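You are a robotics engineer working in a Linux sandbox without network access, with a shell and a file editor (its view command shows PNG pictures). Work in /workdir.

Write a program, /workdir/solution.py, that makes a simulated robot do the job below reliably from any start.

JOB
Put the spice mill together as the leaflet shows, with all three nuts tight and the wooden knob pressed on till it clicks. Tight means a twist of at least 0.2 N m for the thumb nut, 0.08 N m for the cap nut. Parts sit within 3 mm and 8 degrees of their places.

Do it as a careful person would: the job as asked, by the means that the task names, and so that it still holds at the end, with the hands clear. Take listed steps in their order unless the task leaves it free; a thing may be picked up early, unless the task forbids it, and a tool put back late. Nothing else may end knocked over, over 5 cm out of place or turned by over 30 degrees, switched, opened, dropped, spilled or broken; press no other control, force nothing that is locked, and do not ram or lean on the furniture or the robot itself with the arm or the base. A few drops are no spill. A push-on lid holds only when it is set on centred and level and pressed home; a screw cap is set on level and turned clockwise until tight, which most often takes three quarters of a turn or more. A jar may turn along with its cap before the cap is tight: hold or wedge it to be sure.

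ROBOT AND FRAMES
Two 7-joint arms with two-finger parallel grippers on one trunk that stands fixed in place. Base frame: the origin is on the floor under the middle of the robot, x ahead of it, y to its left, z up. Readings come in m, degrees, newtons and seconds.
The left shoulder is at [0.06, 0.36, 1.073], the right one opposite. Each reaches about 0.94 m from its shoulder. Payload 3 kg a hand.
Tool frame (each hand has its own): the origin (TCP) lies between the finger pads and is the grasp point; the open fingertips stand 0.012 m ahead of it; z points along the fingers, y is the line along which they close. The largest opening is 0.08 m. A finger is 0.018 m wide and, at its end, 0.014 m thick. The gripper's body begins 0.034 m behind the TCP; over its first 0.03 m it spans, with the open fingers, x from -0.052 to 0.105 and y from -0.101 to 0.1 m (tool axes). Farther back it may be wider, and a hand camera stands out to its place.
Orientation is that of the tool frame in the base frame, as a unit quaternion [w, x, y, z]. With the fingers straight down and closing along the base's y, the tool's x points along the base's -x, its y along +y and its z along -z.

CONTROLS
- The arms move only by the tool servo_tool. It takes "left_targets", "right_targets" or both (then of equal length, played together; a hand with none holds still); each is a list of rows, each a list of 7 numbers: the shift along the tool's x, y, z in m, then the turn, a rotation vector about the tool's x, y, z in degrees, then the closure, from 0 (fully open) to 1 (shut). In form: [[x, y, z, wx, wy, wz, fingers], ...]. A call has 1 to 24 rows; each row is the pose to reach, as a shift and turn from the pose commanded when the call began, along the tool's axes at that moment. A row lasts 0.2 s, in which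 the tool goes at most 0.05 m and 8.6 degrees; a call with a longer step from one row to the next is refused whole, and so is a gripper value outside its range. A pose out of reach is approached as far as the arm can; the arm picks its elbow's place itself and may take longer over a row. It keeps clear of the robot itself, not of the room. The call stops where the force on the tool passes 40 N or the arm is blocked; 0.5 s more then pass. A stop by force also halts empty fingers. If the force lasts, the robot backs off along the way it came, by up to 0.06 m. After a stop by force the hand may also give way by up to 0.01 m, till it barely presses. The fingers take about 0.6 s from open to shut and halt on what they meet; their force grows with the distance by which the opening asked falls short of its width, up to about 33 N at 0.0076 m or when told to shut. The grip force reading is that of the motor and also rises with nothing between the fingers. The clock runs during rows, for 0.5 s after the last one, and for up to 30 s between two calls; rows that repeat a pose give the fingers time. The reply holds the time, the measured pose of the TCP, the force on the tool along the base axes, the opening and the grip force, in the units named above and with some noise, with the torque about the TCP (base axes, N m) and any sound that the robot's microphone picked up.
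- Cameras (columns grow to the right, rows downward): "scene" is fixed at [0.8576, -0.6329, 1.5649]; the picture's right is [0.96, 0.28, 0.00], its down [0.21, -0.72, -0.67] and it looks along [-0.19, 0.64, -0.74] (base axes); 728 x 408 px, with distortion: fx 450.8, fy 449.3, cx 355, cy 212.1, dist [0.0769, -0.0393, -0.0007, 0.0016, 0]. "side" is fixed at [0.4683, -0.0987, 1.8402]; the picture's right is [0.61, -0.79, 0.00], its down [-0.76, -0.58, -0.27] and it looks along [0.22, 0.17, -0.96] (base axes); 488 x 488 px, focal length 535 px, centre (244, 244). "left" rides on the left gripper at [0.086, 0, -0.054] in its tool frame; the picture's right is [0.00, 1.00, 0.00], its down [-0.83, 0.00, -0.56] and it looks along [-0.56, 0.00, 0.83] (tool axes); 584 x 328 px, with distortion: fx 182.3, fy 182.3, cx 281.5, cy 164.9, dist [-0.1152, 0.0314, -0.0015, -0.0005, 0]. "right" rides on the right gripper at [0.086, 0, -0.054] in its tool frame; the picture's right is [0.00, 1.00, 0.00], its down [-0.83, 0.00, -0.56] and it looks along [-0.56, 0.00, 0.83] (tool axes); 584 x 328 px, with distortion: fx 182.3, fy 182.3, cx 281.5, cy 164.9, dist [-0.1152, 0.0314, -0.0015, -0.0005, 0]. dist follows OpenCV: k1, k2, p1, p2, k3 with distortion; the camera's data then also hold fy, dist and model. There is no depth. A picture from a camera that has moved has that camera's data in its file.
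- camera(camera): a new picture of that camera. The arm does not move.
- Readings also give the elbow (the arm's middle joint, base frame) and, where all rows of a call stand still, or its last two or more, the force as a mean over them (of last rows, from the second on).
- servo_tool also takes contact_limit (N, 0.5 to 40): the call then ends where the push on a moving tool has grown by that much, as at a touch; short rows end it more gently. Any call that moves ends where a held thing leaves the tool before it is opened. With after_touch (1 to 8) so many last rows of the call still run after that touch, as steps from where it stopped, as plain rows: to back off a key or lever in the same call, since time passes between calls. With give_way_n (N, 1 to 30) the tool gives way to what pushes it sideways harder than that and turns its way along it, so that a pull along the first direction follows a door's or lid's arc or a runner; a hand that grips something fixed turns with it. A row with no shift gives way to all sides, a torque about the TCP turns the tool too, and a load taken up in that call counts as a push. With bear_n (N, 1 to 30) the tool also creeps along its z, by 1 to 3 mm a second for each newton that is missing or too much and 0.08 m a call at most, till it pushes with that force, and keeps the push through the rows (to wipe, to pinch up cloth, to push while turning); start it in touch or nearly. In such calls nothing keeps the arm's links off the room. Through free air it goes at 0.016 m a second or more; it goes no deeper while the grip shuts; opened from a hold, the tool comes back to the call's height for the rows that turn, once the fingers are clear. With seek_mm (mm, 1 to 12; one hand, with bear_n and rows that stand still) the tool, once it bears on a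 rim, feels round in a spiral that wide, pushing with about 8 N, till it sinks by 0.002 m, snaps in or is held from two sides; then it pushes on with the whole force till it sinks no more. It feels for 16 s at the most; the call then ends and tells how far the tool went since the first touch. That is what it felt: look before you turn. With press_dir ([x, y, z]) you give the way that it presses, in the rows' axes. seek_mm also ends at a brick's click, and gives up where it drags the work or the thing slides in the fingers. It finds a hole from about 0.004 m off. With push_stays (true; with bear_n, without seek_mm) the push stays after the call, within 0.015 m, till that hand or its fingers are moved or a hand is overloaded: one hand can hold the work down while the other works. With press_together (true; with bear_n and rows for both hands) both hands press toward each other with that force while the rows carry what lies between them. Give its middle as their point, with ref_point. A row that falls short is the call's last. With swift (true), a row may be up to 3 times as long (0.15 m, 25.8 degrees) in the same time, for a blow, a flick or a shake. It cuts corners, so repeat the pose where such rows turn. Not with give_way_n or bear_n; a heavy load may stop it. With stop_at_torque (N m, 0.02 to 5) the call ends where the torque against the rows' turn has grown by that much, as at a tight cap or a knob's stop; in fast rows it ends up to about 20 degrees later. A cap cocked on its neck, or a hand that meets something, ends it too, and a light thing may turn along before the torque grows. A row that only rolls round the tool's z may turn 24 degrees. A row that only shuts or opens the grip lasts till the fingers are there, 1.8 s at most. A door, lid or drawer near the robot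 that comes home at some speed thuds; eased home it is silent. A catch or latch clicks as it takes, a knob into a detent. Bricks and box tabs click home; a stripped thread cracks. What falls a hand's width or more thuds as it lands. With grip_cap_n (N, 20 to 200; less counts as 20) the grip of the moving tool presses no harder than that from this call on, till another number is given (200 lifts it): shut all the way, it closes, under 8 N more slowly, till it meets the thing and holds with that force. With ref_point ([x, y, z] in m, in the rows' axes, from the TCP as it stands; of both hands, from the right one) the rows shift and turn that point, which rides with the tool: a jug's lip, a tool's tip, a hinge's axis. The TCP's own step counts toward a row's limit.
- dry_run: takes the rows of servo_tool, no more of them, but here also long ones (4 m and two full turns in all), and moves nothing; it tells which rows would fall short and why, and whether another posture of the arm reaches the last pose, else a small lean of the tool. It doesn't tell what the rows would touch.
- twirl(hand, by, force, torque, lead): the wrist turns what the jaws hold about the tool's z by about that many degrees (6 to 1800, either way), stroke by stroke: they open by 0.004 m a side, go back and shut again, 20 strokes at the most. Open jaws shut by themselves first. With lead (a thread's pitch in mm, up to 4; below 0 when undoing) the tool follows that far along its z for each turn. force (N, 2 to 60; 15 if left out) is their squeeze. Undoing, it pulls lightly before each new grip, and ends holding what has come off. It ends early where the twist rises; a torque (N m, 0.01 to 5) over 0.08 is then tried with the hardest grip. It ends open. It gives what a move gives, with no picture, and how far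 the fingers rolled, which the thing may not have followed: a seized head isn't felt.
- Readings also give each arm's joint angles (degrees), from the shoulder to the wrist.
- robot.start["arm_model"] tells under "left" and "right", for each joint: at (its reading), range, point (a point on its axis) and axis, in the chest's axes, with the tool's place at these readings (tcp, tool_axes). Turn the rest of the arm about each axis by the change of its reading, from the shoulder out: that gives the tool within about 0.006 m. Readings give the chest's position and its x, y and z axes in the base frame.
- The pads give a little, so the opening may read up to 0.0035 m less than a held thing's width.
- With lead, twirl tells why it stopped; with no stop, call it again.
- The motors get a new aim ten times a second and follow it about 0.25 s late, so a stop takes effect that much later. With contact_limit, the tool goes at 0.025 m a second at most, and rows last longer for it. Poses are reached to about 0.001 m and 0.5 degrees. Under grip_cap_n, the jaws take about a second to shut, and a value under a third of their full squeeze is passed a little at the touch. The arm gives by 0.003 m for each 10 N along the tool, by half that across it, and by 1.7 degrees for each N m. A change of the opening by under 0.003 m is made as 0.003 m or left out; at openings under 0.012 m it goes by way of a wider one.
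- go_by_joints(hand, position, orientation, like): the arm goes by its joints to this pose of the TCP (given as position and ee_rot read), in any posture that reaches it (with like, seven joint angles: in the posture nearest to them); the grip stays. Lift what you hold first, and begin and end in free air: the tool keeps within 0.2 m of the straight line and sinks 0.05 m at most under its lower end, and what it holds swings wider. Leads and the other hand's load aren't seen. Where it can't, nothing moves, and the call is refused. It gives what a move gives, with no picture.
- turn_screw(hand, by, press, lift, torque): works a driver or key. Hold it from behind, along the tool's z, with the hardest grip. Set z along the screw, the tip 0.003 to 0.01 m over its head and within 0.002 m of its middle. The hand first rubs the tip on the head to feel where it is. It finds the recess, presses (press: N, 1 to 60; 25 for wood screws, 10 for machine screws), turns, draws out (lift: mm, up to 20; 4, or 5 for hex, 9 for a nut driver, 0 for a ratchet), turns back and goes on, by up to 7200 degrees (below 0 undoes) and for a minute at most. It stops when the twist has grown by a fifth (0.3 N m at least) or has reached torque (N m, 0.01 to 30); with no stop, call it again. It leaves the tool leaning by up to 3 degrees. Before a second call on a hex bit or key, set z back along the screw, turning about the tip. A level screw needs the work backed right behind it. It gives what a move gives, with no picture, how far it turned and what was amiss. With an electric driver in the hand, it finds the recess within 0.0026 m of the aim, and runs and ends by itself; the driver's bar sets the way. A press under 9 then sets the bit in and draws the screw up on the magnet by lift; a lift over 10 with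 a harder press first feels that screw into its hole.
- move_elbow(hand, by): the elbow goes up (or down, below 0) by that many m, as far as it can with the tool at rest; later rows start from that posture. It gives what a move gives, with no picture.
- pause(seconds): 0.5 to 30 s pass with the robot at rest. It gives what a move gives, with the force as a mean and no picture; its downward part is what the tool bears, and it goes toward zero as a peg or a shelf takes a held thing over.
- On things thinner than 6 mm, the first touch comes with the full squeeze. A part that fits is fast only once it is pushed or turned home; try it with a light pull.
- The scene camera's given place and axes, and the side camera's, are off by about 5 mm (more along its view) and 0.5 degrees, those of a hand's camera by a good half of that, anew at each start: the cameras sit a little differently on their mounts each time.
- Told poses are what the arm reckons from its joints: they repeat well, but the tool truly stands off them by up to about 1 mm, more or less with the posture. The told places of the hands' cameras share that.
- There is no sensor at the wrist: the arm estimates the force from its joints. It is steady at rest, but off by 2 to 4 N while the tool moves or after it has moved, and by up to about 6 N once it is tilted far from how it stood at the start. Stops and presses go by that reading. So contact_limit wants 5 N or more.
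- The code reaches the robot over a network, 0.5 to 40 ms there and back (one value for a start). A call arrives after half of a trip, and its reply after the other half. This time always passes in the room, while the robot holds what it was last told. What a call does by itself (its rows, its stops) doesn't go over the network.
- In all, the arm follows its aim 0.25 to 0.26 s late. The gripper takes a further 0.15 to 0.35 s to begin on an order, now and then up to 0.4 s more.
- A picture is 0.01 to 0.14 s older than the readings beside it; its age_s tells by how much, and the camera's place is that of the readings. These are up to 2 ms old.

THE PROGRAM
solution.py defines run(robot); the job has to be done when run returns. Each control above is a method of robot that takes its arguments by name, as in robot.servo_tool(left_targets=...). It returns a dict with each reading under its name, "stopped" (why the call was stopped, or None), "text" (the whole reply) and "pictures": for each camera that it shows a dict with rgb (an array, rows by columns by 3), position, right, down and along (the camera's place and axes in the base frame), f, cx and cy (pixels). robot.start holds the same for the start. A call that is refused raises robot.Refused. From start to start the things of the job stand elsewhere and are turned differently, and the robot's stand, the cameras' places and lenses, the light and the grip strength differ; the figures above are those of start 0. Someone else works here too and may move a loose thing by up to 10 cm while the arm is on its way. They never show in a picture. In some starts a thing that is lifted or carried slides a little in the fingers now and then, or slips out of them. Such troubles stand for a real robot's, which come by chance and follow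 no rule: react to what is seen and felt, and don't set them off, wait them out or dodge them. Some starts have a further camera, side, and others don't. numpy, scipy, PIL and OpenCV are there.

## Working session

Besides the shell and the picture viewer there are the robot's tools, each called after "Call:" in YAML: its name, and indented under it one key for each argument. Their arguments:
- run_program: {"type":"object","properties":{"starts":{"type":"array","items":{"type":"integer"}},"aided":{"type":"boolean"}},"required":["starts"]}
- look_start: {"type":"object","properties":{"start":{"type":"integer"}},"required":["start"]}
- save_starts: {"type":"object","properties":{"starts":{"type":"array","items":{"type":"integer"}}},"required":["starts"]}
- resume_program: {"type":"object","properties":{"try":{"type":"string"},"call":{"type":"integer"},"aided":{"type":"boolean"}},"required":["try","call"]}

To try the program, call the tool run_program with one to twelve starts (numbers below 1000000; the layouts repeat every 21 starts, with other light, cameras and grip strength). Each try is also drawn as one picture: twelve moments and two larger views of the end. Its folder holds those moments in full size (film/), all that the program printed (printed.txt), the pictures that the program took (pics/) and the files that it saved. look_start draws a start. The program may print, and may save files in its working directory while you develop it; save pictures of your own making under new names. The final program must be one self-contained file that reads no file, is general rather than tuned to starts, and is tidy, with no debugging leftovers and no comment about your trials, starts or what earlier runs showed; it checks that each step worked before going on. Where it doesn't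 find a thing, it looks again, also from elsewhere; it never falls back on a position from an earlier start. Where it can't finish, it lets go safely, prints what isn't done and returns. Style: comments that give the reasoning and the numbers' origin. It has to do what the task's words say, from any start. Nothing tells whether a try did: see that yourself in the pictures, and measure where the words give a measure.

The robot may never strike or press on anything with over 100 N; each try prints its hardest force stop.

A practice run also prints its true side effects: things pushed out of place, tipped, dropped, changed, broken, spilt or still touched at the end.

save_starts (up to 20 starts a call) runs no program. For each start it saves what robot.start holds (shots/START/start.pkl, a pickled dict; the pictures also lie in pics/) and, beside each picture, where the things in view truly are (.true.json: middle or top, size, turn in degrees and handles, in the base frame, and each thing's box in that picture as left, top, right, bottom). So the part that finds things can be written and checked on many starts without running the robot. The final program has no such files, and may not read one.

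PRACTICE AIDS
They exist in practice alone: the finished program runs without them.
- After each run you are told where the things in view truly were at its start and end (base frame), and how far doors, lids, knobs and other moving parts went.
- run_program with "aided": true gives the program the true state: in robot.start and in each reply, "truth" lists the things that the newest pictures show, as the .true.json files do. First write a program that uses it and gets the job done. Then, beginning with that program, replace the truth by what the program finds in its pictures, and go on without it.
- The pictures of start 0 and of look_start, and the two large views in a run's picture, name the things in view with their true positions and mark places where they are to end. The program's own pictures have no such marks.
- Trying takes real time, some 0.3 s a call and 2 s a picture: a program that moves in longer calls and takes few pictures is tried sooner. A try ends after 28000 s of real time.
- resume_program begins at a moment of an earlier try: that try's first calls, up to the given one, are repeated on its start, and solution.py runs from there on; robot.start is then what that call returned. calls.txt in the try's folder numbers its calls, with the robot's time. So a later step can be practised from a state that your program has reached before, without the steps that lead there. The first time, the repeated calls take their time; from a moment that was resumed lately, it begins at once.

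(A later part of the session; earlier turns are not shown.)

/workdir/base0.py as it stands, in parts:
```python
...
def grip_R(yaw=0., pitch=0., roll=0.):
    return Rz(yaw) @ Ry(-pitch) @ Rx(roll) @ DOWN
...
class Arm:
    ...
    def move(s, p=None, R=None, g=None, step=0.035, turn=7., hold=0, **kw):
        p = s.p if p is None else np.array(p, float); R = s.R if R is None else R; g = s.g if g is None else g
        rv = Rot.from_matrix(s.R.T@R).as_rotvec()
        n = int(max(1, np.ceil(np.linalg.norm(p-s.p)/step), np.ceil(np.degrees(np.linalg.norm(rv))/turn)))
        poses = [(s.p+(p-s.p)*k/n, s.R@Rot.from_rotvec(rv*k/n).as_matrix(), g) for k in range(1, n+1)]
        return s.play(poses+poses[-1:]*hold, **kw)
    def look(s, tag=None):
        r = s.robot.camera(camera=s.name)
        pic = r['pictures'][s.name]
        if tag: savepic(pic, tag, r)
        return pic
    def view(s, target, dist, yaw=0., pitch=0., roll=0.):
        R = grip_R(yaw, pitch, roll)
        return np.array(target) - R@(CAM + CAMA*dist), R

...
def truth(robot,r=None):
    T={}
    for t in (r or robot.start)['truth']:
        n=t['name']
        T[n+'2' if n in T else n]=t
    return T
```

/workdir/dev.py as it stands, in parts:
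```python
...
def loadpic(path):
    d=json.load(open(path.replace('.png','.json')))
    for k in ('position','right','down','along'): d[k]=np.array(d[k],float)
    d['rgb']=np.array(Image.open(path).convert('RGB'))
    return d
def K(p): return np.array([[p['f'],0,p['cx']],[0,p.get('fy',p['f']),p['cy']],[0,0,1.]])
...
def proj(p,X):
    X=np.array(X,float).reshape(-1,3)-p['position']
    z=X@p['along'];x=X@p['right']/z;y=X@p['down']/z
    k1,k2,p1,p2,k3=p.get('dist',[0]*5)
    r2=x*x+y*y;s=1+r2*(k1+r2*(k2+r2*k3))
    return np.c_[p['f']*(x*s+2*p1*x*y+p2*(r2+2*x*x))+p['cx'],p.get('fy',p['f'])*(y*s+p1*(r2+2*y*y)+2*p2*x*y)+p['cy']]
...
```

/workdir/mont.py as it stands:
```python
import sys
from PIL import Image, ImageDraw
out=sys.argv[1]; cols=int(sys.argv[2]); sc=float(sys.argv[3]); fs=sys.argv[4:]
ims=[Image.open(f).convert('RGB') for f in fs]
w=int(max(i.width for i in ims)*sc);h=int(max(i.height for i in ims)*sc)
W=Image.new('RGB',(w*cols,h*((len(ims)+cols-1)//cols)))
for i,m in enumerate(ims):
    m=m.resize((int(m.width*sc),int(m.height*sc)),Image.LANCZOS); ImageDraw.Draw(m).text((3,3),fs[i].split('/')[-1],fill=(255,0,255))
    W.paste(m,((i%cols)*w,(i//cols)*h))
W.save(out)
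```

View /workdir/tmp/m.png

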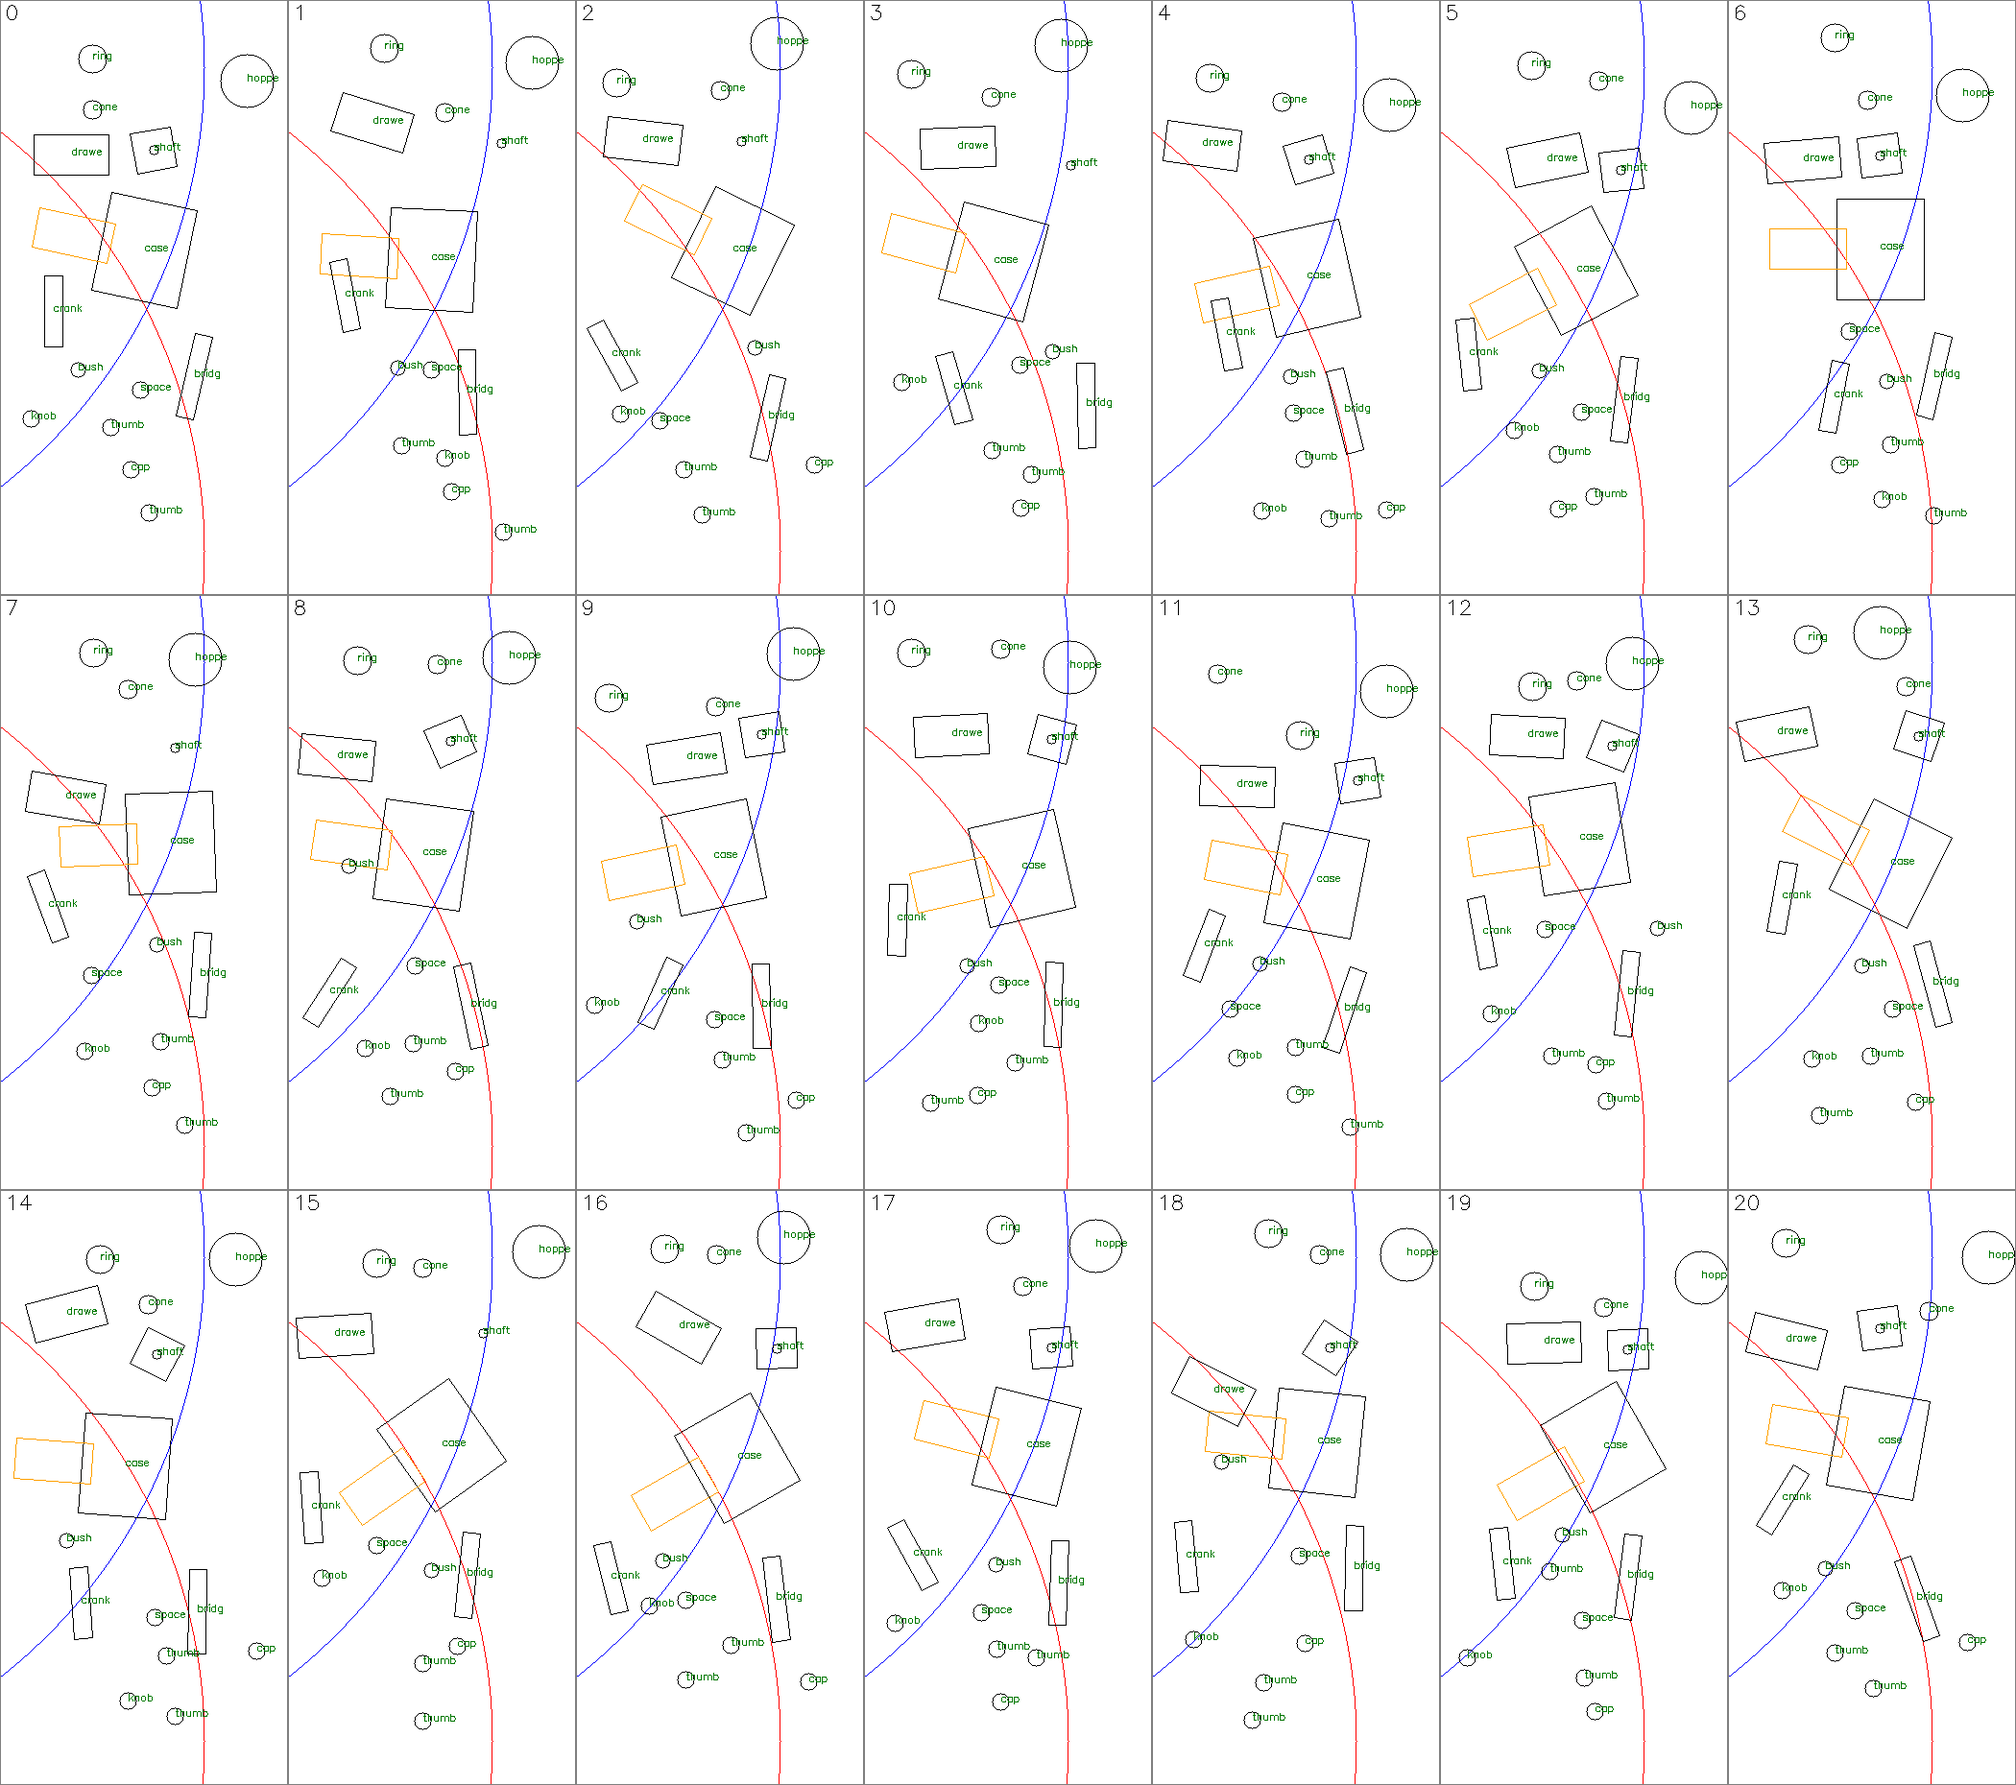

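```bash
cd /workdir; python3 -c "
from PIL import Image
W=Image.new('RGB',(584*3,328*4))
for i,(s,c) in enumerate([(s,c) for s in (1,4,6,9,10,11) for c in ('left','right')]): W.paste(Image.open(f'shots/{s}/pics/000_{c}.png'),((i%3)*584,(i//3)*328))
W.save('tmp/m.png')
W=Image.new('RGB',(1600,800))
W.paste(Image.open('shots/3/pics/000_scene.png').crop((120,80,320,320)).resize((600,720),Image.LANCZOS),(0,0))
W.paste(Image.open('shots/11/pics/000_scene.png').crop((260,0,460,200)).resize((600,600),Image.LANCZOS),(600,0))
W.paste(Image.open('shots/4/pics/000_scene.png').crop((200,0,330,120)).resize((400,370),Image.LANCZOS),(1200,0))
W.save('tmp/m2.png')
"; ls runs/004_start0/film
```

```text
00_0s.png
01_6s.png
02_6s.png
03_12s.png
04_18s.png
05_23s.png
06_23s.png
07_29s.png
08_36s.png
09_42s.png
10_42s.png
11_42s.png
```

View /workdir/tmp/m.png

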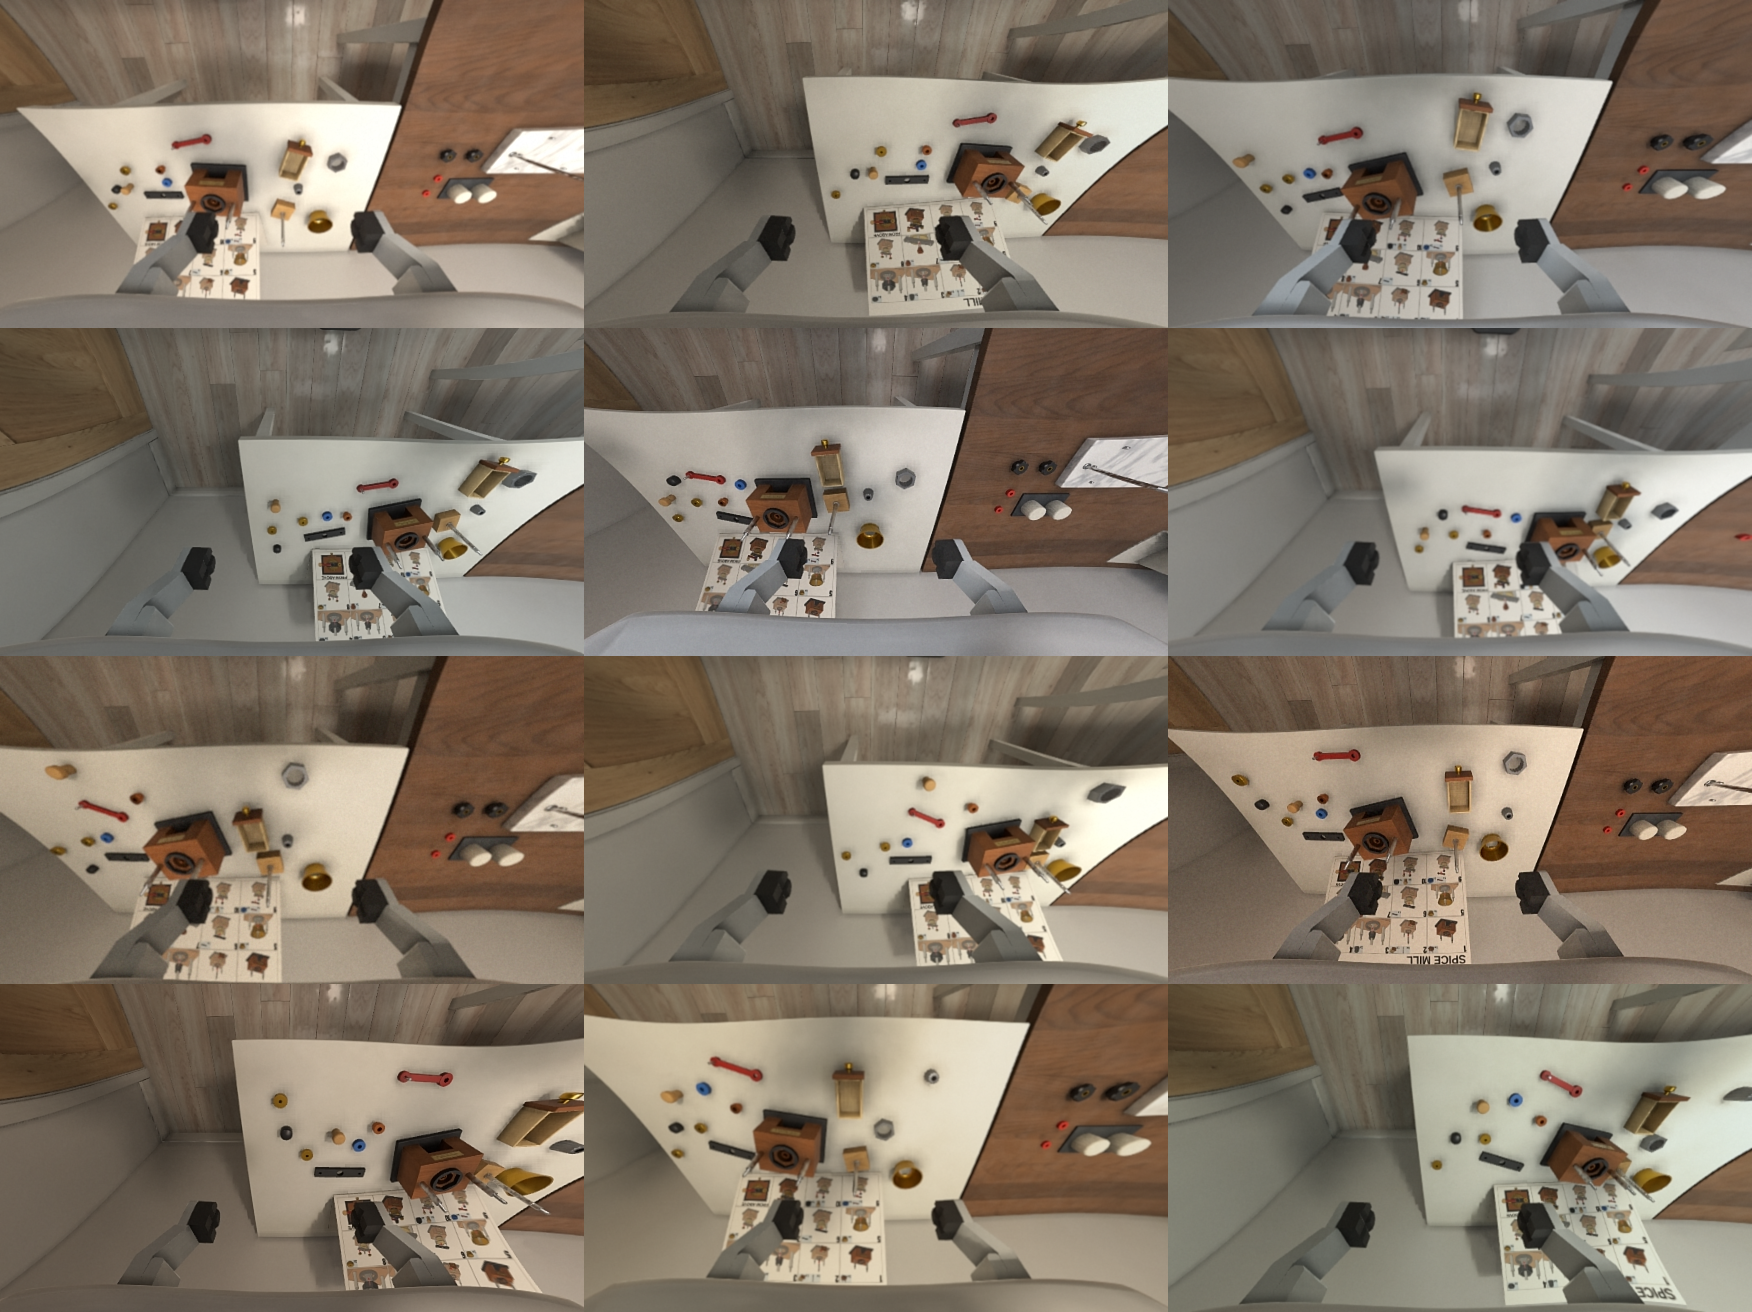

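View /workdir/tmp/m2.png

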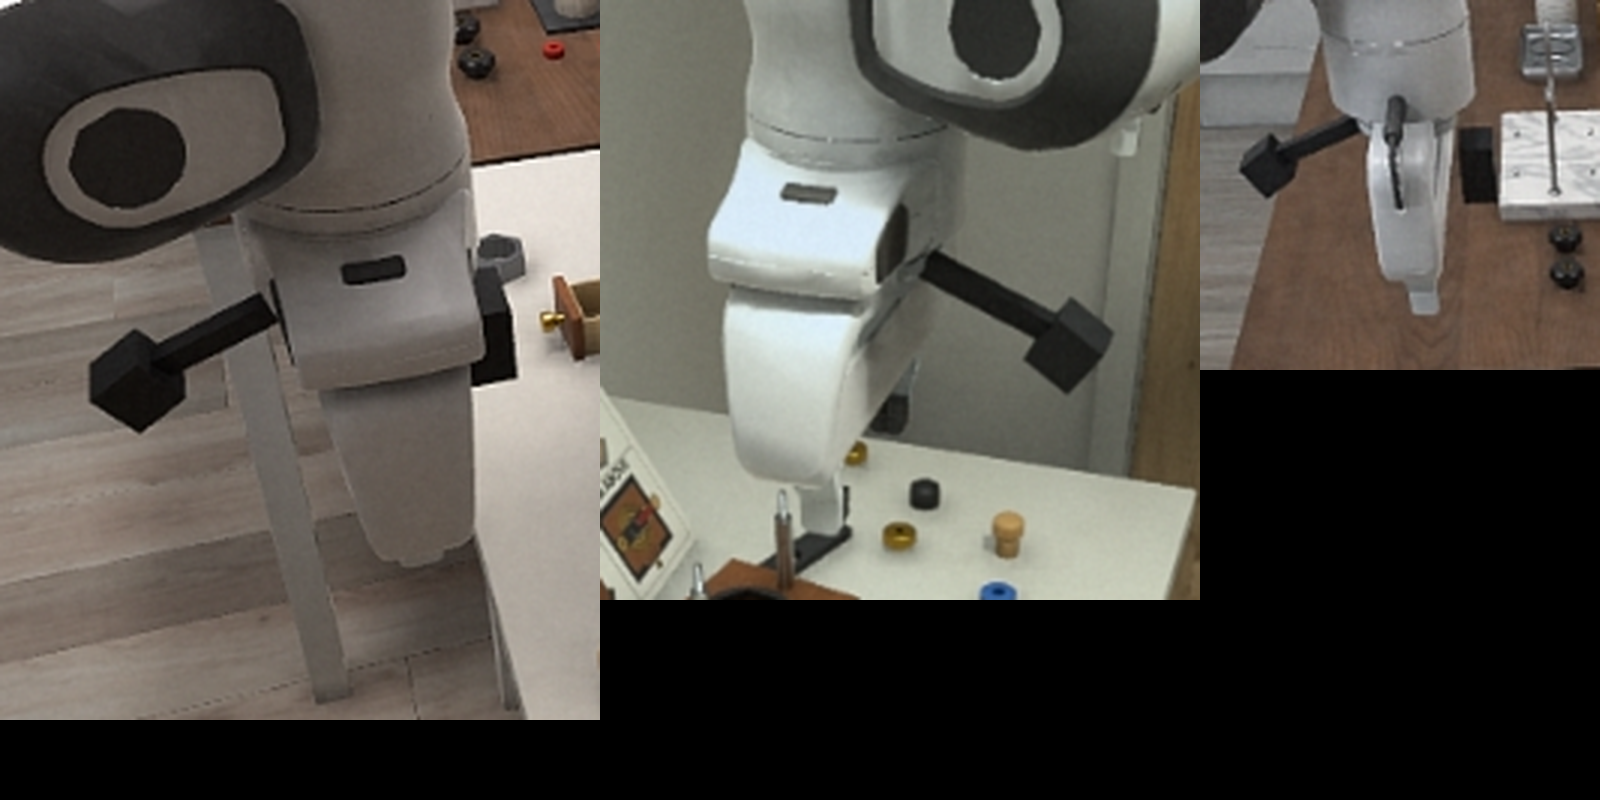

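```bash
cd /workdir; cat > e4.py <<'E'
def run(robot):
    L, Rr = Arm(robot,'left'), Arm(robot,'right')
    T=truth(robot)
    Rr.move([0.4,-0.45,1.1])
    c=np.array(T['mill case']['centre']); a=np.radians(T['mill case']['yaw']); u=np.array([np.cos(a),np.sin(a),0])
    n=[0]
    def shot(p,R,tag='v'):
        L.move(p,R); L.look(f'{tag}{n[0]:02d}'); n[0]+=1
    for yaw,pitch,d in ((60,0,0.2),(30,0,0.2),(0,0,0.2),(-30,-5,0.2),(-60,-5,0.2),(-100,0,0.2)):
        p,R=L.view([c[0],c[1],0.83],d,yaw,pitch); p[2]=max(p[2],0.93); shot(p,R)
    for yaw,tilt in ((-140,20),(-170,25),(-195,35),(-215,20)):
        R=grip_R(yaw,-tilt); shot([c[0]-0.02,c[1],0.935],R)
    R=grip_R(-192,-35)
    L.move([0.68,0.1,0.95],R)
    for g in (0,0.25,0.5,0.75,1.0):
        L.move([0.6,0.12,0.80],R,g,hold=4); print(L.width,L.force_grip); L.look(f'f{g}')
    L.move([0.68,0.1,0.97],R,0)
    L.move(R=grip_R(-100,0)); L.move(R=grip_R(-12,0))
    q=c-u*0.05; q[2]=0.93
    L.move(q); L.look('pil0'); q[2]=0.872
    L.move(q,step=0.01); L.move(g=1,hold=5); print(L.r['text']); L.look('pil1')
    for k in range(6):
        L.move(L.p+[-0.01,0,0],step=0.004,hold=2); print(L.force,L.r['left_moment'],L.pos,truth(robot,L.r).get('mill case'))
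    L.look('pil2')
    for k in range(6):
        L.move(L.p+[0,0,0.002],step=0.004,hold=2); print(L.force,L.r['left_moment'],L.pos)
    L.move(L.p-[0,0,0.012],step=0.004)
    L.move(g=0,hold=4); L.move(L.p+[0,0,0.1])
E
cat base0.py e4.py > solution.py
```

```text
(no output)
```

Call:
run_program:
  starts: [0]
  aided: true

```text
start 0: the program ran to its end; ended at 68 s after 56 calls; force stops 0; side effects: none; picture: runs/006_start0/film.png
truly, at the start (base frame, m): mill case middle [0.765, 0.087, 0.82], turned -102.0 degrees; spice drawer middle [0.656, 0.23, 0.761], turned -90.0 degrees; mill shaft middle [0.779, 0.236, 0.813], turned -80.0 degrees; cone burr middle [0.688, 0.297, 0.752], turned -55.0 degrees; ring burr middle [0.688, 0.372, 0.75], turned -98.0 degrees; brass hopper middle [0.918, 0.339, 0.761], turned -116.0 degrees; iron bridge middle [0.839, -0.101, 0.745], turned -103.0 degrees; bronze bush middle [0.666, -0.091, 0.75], turned -62.0 degrees; spacer ring middle [0.76, -0.121, 0.746], turned -114.0 degrees; crank arm middle [0.63, -0.004, 0.753], turned -90.0 degrees; thumb nut middle [0.715, -0.176, 0.748], turned -83.0 degrees; thumb nut middle [0.772, -0.304, 0.748], turned -67.0 degrees; cap nut middle [0.745, -0.24, 0.751], turned -75.0 degrees; wooden knob middle [0.597, -0.163, 0.757], turned -93.0 degrees; shaft holder middle [0.779, 0.236, 0.753], turned -80.0 degrees
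truly, at the end (base frame, m): mill case middle [0.728, 0.093, 0.82], turned -75.0 degrees; spice drawer middle [0.656, 0.23, 0.761], turned -90.0 degrees; mill shaft middle [0.779, 0.236, 0.813], turned -80.0 degrees; cone burr middle [0.688, 0.297, 0.752], turned -55.0 degrees; ring burr middle [0.688, 0.372, 0.75], turned -98.0 degrees; brass hopper middle [0.918, 0.339, 0.761], turned -116.0 degrees; iron bridge middle [0.839, -0.101, 0.745], turned -103.0 degrees; bronze bush middle [0.666, -0.091, 0.75], turned -62.0 degrees; spacer ring middle [0.76, -0.121, 0.746], turned -114.0 degrees; crank arm middle [0.63, -0.004, 0.753], turned -90.0 degrees; thumb nut middle [0.715, -0.176, 0.748], turned -83.0 degrees; thumb nut middle [0.772, -0.304, 0.748], turned -67.0 degrees; cap nut middle [0.745, -0.24, 0.751], turned -75.0 degrees; wooden knob middle [0.597, -0.163, 0.757], turned -93.0 degrees; shaft holder middle [0.779, 0.236, 0.753], turned -80.0 degrees; mill leaflet middle [1.01, -0.021, 0.873], turned -84.0 degrees
0.0799 0.1
0.0599 0.0
0.04 0.2
0.02 0.1
0.0 25.9
t: 46.9
left_position: [0.7753, 0.1355, 0.8725]
left_ee_rot: [0.001, 0.106, 0.994, -0.001]
left_wrist_force: [1.1, 0.5, 0.8]
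left_mean force: [1.15, 0.42, 0.68]
left_moment: [-0.07, 0.19, -0.03]
left_gripper_width: 0.0119
left_grasp_force: 32.5
left_joint angles: [10.9, 49.7, 9.3, 73.2, -8.3, 57.6, 9.2]
left_elbow: [0.3459, 0.2909, 1.215]
right_position: [0.4, -0.4499, 1.1003]
right_ee_rot: [0.001, 0.001, 1.0, -0.001]
right_wrist_force: [1.1, -0.3, -0.8]
right_mean force: [1.1, -0.34, -0.84]
right_moment: [0.29, 0.08, 0.08]
right_gripper_width: 0.0799
right_grasp_force: 0.1
right_joint angles: [0.2, -37.9, -13.1, 148.9, -8.7, 68.4, -6.9]
right_elbow: [-0.0711, -0.379, 1.3721]
left joints allow a turn about the tool's z of: [230.0, -120.0]
chest position: [0.0001, 0.0001, 1.0731]
chest axes: [[1.0, 0.0, 0.0], [0.0, 1.0, 0.0], [0.0, 0.0, 1.0]]
[9.  6.4 0.5] [-0.14, 0.02, 0.03] [0.7685 0.1397 0.8725] {'name': 'mill case', 'centre': [0.761, 0.09, 0.82], 'size': [0.15, 0.13, 0.16], 'yaw': -98.0, 'tilt': 0, 'foot_top_z': [0.74, 0.9]}
[7.  8.7 0. ] [0.2, 0.15, -0.14] [0.7582 0.1422 0.8726] {'name': 'mill case', 'centre': [0.755, 0.092, 0.82], 'size': [0.15, 0.13, 0.16], 'yaw': -94.0, 'tilt': 0, 'foot_top_z': [0.74, 0.9]}
[ 7.2  9.8 -0.9] [-0.09, 0.2, -0.05] [0.7487 0.1427 0.8727] {'name': 'mill case', 'centre': [0.75, 0.093, 0.82], 'size': [0.15, 0.13, 0.16], 'yaw': -90.0, 'tilt': 0, 'foot_top_z': [0.74, 0.9]}
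[ 7.8 10.2 -1.3] [0.1, 0.4, -0.08] [0.7378 0.1432 0.8726] {'name': 'mill case', 'centre': [0.743, 0.093, 0.82], 'size': [0.15, 0.13, 0.16], 'yaw': -85.0, 'tilt': 0, 'foot_top_z': [0.74, 0.9]}
[ 5.3 11.8 -0.1] [0.01, 0.15, -0.04] [0.7278 0.1426 0.8727] {'name': 'mill case', 'centre': [0.737, 0.093, 0.82], 'size': [0.15, 0.13, 0.16], 'yaw': -81.0, 'tilt': 0, 'foot_top_z': [0.74, 0.9]}
[ 6.5 10.  -0.4] [-0.04, 0.04, -0.17] [0.7176 0.1419 0.8725] {'name': 'mill case', 'centre': [0.731, 0.093, 0.82], 'size': [0.15, 0.13, 0.16], 'yaw': -77.0, 'tilt': 0, 'foot_top_z': [0.74, 0.9]}
[ 2.5 11.3 -0.6] [-0.06, 0.22, -0.29] [0.7169 0.142  0.8728]
[ 4.   8.7 -4.3] [0.13, 0.34, -0.19] [0.7168 0.1412 0.8732]
[ 3.1  6.6 -5.6] [0.23, 0.13, -0.15] [0.7158 0.1411 0.8736]
[ 2.5  6.3 -8.2] [0.24, 0.14, -0.17] [0.7151 0.1404 0.8741]
[  1.3   4.5 -12.6] [0.4, 0.06, -0.16] [0.7147 0.1394 0.875 ]
[  1.1   4.3 -14.6] [0.46, 0.18, -0.23] [0.7134 0.1384 0.8758]
```

```bash
cd /workdir; python3 mont.py tmp/m.png 3 1 runs/006_start0/v0[0246789].png runs/006_start0/f0.png runs/006_start0/f0.5.png runs/006_start0/f1.0.png runs/006_start0/pil[01].png; cat runs/006_start0/v08.json | head -c 1200
```

```text
{"position": [0.783, 0.0762, 1.0294], "right": [-0.2559, -0.9668, -0.0013], "down": [-0.9667, 0.2559, -0.0128], "along": [0.0126, -0.0021, -0.9999], "f": 182.3, "cx": 281.5, "cy": 164.9, "fy": 182.3, "dist": [-0.1152, 0.0314, -0.0015, -0.0005, 0.0], "model": "radial", "age_s": 0.032, "r": {"stopped": null, "taken": "", "truth": [{"name": "mill case", "centre": [0.765, 0.087, 0.82], "size": [0.15, 0.13, 0.16], "yaw": -102.0, "tilt": 0, "foot_top_z": [0.74, 0.9]}, {"name": "spice drawer", "centre": [0.656, 0.23, 0.761], "size": [0.06, 0.111, 0.043], "yaw": -90.0, "tilt": 0, "foot_top_z": [0.74, 0.783]},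 {"name": "mill shaft", "centre": [0.779, 0.236, 0.813], "size": [0.017, 0.017, 0.131], "yaw": -80.0, "tilt": 0, "foot_top_z": [0.747, 0.878]}, {"name": "cone burr", "centre": [0.688, 0.297, 0.752], "size": [0.029, 0.029, 0.024], "yaw": -55.0, "tilt": 0, "foot_top_z": [0.74, 0.764]}, {"name": "ring burr", "centre": [0.688, 0.372, 0.75], "size": [0.045, 0.052, 0.021], "yaw": -98.0, "tilt": 0, "foot_top_z": [0.74, 0.761]}, {"name": "brass hopper", "centre": [0.918, 0.339, 0.761], "size": [0.082, 0.082, 0.042], "yaw": -116.0, "tilt": 0, "foot_top_z": [0.74, 0.782]}, {"name": "iron bridge"
```

View /workdir/tmp/m.png

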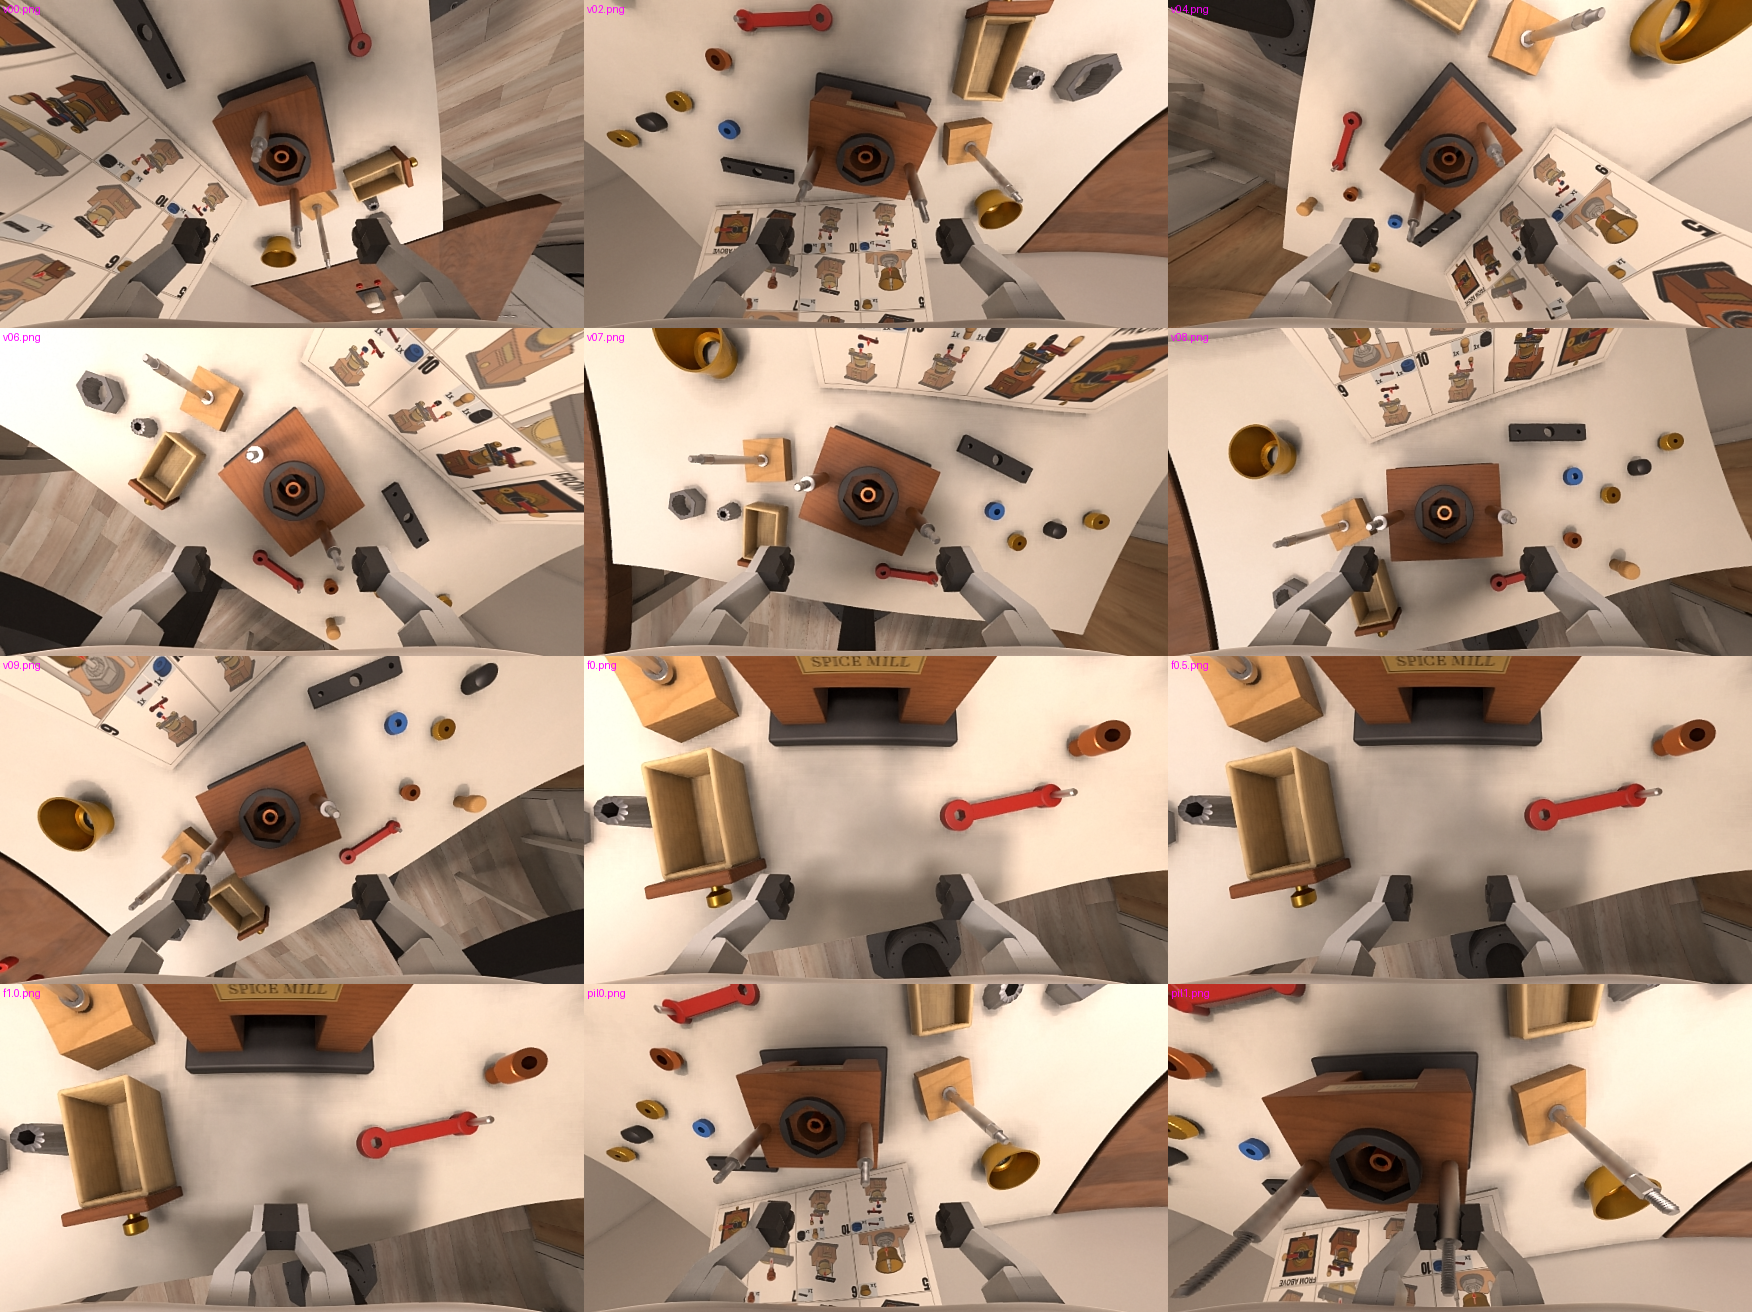

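```bash
cd /workdir; cat > ba.py <<'E'
from dev import *
from scipy.spatial.transform import Rotation as Rot
from scipy.optimize import least_squares
import itertools
def axes(p):
    U,_,V=np.linalg.svd(np.c_[p['right'],p['down'],p['along']]); return U@V
def corrected(p,x):
    A=axes(p); q=dict(p); q['position']=p['position']+A@x[:3]*1e-3
    A=A@Rot.from_rotvec(x[3:6],degrees=True).as_matrix()
    q['right'],q['down'],q['along']=A.T; return q
def calibrate(P,verbose=True):
    sift=cv2.SIFT_create(contrastThreshold=0.02); F=[]
    for p in P:
        g=cv2.cvtColor(p['rgb'],cv2.COLOR_RGB2GRAY); m=np.full(g.shape,255,np.uint8); m[205:,80:480]=0; m[290:]=0
        k,d=sift.detectAndCompute(g,m); uv=np.array([a.pt for a in k])-0.25
        n=cv2.undistortPointsIter(uv.reshape(-1,1,2),K(p),np.array(p['dist'],float),None,None,(3,50,1e-9)).reshape(-1,2)
        n=np.c_[n,np.ones(len(n))]; F.append((n/np.linalg.norm(n,axis=1,keepdims=True),d))
    bf=cv2.BFMatcher(); I=[];J=[];A=[];B=[]
    for i,j in itertools.combinations(range(len(P)),2):
        for m,n in bf.knnMatch(F[i][1],F[j][1],k=2):
            if m.distance<0.7*n.distance: I.append(i);J.append(j);A.append(F[i][0][m.queryIdx]);B.append(F[j][0][m.trainIdx])
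    I,J,A,B=map(np.array,(I,J,A,B))
    def res(x,pp=None):
        Q=[corrected(p,x[:6]) for p in P]; C=np.array([q['position'] for q in Q]); M=np.array([np.c_[q['right'],q['down'],q['along']] for q in Q])
        if len(x)>6: C=C+x[6:].reshape(-1,3)*1e-3
        a=np.einsum('nij,nj->ni',M[I],A);b=np.einsum('nij,nj->ni',M[J],B);t=C[J]-C[I]
        e=np.einsum('ni,ni->n',np.cross(a,b),t)/np.sqrt((np.cross(a,t)**2).sum(1)+(np.cross(b,t)**2).sum(1))*182
        return e
    x=np.zeros(6)
    for s in (3,1,0.4): x=least_squares(res,x,loss='cauchy',f_scale=s).x
    e=res(x)
    if verbose: print(len(e),x.round(2),np.median(abs(e)),(abs(e)<1).mean())
    y=least_squares(lambda y:np.r_[res(y),y[6:]*1.0],np.r_[x,np.zeros(3*len(P))],loss='cauchy',f_scale=0.4).x
    if verbose: print(y[:6].round(2),np.median(abs(res(y))),y[6:].reshape(-1,3).round(2))
    return x
if __name__=='__main__':
    P=[loadpic(f) for f in sorted(glob.glob('runs/006_start0/v*.png'))]
    calibrate(P)
    P+=[loadpic(f) for f in glob.glob('runs/003_start0/[cshrd]*.png')]
    calibrate(P)
E
python3 ba.py
```

```text
1367 [ 1.05  0.98  6.63 -0.08 -0.2   0.18] 0.5960847574728717 0.5318215069495245
[-0.09  0.6   6.86 -0.15  0.15 -0.39] 0.5863717843868917 [[-0.16 -0.36  0.05]
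 [ 0.01  0.13  0.  ]
 [ 0.09  0.09 -0.17]
 [ 0.05  0.12  0.1 ]
 [-0.13 -0.15 -0.03]
 [ 0.22 -0.13 -0.09]
 [-0.23 -0.12 -0.36]
 [ 0.02  0.2  -0.03]
 [ 0.    0.25  0.48]
 [ 0.1  -0.1   0.82]]
2869 [ 1.18  1.14  6.73 -0.05 -0.19  0.05] 6.13123260688955 0.3848030672708261
[ 0.69  0.97  6.33 -0.07 -0.06 -0.12] 6.048110862790768 [[-0.1  -0.25  0.07]
 [ 0.05  0.15 -0.01]
 [ 0.08 -0.11 -0.2 ]
 [-0.08  0.14  0.32]
 [-0.03 -0.16  0.09]
 [ 0.21 -0.16 -0.18]
 [-0.11 -0.04 -0.36]
 [ 0.11  0.16 -0.11]
 [-0.05 -0.04  0.3 ]
 [ 0.05  0.11  0.47]
 [ 0.65  0.01 -0.02]
 [-0.21  0.07 -0.64]
 [-0.43  0.31  0.11]
 [ 0.1  -0.03 -0.09]
 [ 0.03 -0.12 -0.2 ]
 [-0.02 -0.13 -0.05]
 [ 0.35  0.13  0.08]
 [-0.38  0.03  0.34]]
```

```bash
cd /workdir; cat > rect.py <<'E'
from ba import *
X0=np.array([1.15,1.1,6.7,-0.06,-0.19,0.1])
def lp(f,x=X0): return corrected(loadpic(f),x)
def rect(p,o,u,v,ur,vr,s=8,grid=10):
    a=np.arange(ur[0],ur[1],1/s); b=np.arange(vr[1],vr[0],-1/s)
    A,B=np.meshgrid(a,b); X=np.array(o)+(A[...,None]*np.array(u)+B[...,None]*np.array(v))*1e-3
    uv=proj(p,X).reshape(*A.shape,2).astype(np.float32)
    im=cv2.remap(p['rgb'],uv[...,0],uv[...,1],cv2.INTER_CUBIC)
    im=(255*(im/255.)**0.7).astype(np.uint8)
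    ov=im.copy()
    for g in range(int(np.ceil(ur[0]/grid))*grid,ur[1],grid):
        x=int((g-ur[0])*s); cv2.line(ov,(x,0),(x,im.shape[0]),(0,255,255)); cv2.putText(im,str(g),(x+1,10),0,0.35,(0,0,255));cv2.putText(ov,str(g),(x+1,10),0,0.35,(0,0,255))
    for g in range(int(np.ceil(vr[0]/grid))*grid,vr[1],grid):
        y=int((vr[1]-g)*s); cv2.line(ov,(0,y),(im.shape[1],y),(0,255,255)); cv2.putText(im,str(g),(0,y-1),0,0.35,(0,0,255));cv2.putText(ov,str(g),(0,y-1),0,0.35,(0,0,255))
    return cv2.addWeighted(im,0.7,ov,0.3,0)
def side(p,xy,ur,vr,s=8,grid=5,z0=0.74):
    o=np.array([xy[0],xy[1],z0]); d=o-p['position']; d[2]=0; d/=np.linalg.norm(d)
    return rect(p,o,[d[1],-d[0],0],[0,0,1],ur,vr,s,grid)
def ax(yaw):
    a=np.radians(yaw); return np.array([np.cos(a),np.sin(a),0]),np.array([-np.sin(a),np.cos(a),0])
def hcat(ims,f='tmp/m.png'):
    h=max(i.shape[0] for i in ims)
    W=np.hstack([np.pad(i,((0,h-i.shape[0]),(0,4),(0,0))) for i in ims])
    if f: Image.fromarray(W).save(f)
    return W
def vcat(ims,f='tmp/m.png'):
    w=max(i.shape[1] for i in ims)
    W=np.vstack([np.pad(i,((0,4),(0,w-i.shape[1]),(0,0))) for i in ims])
    if f: Image.fromarray(W).save(f)
    return W
E
python3 - <<'E'
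from rect import *
u,v=ax(-102); c=np.array([0.765,0.087,0.74])
a=lp('runs/003_start0/case_c.png'); b=lp('runs/003_start0/shaft_b.png')
hcat([rect(a,c,u,[0,0,1],(-70,70),(60,170),7),side(b,(0.779,0.236),(-20,20),(15,145),7),rect(lp('runs/006_start0/v08.png'),c+[0,0,0.092],u,v,(-70,70),(-60,60),5)])
E
```

```text
(no output)
```

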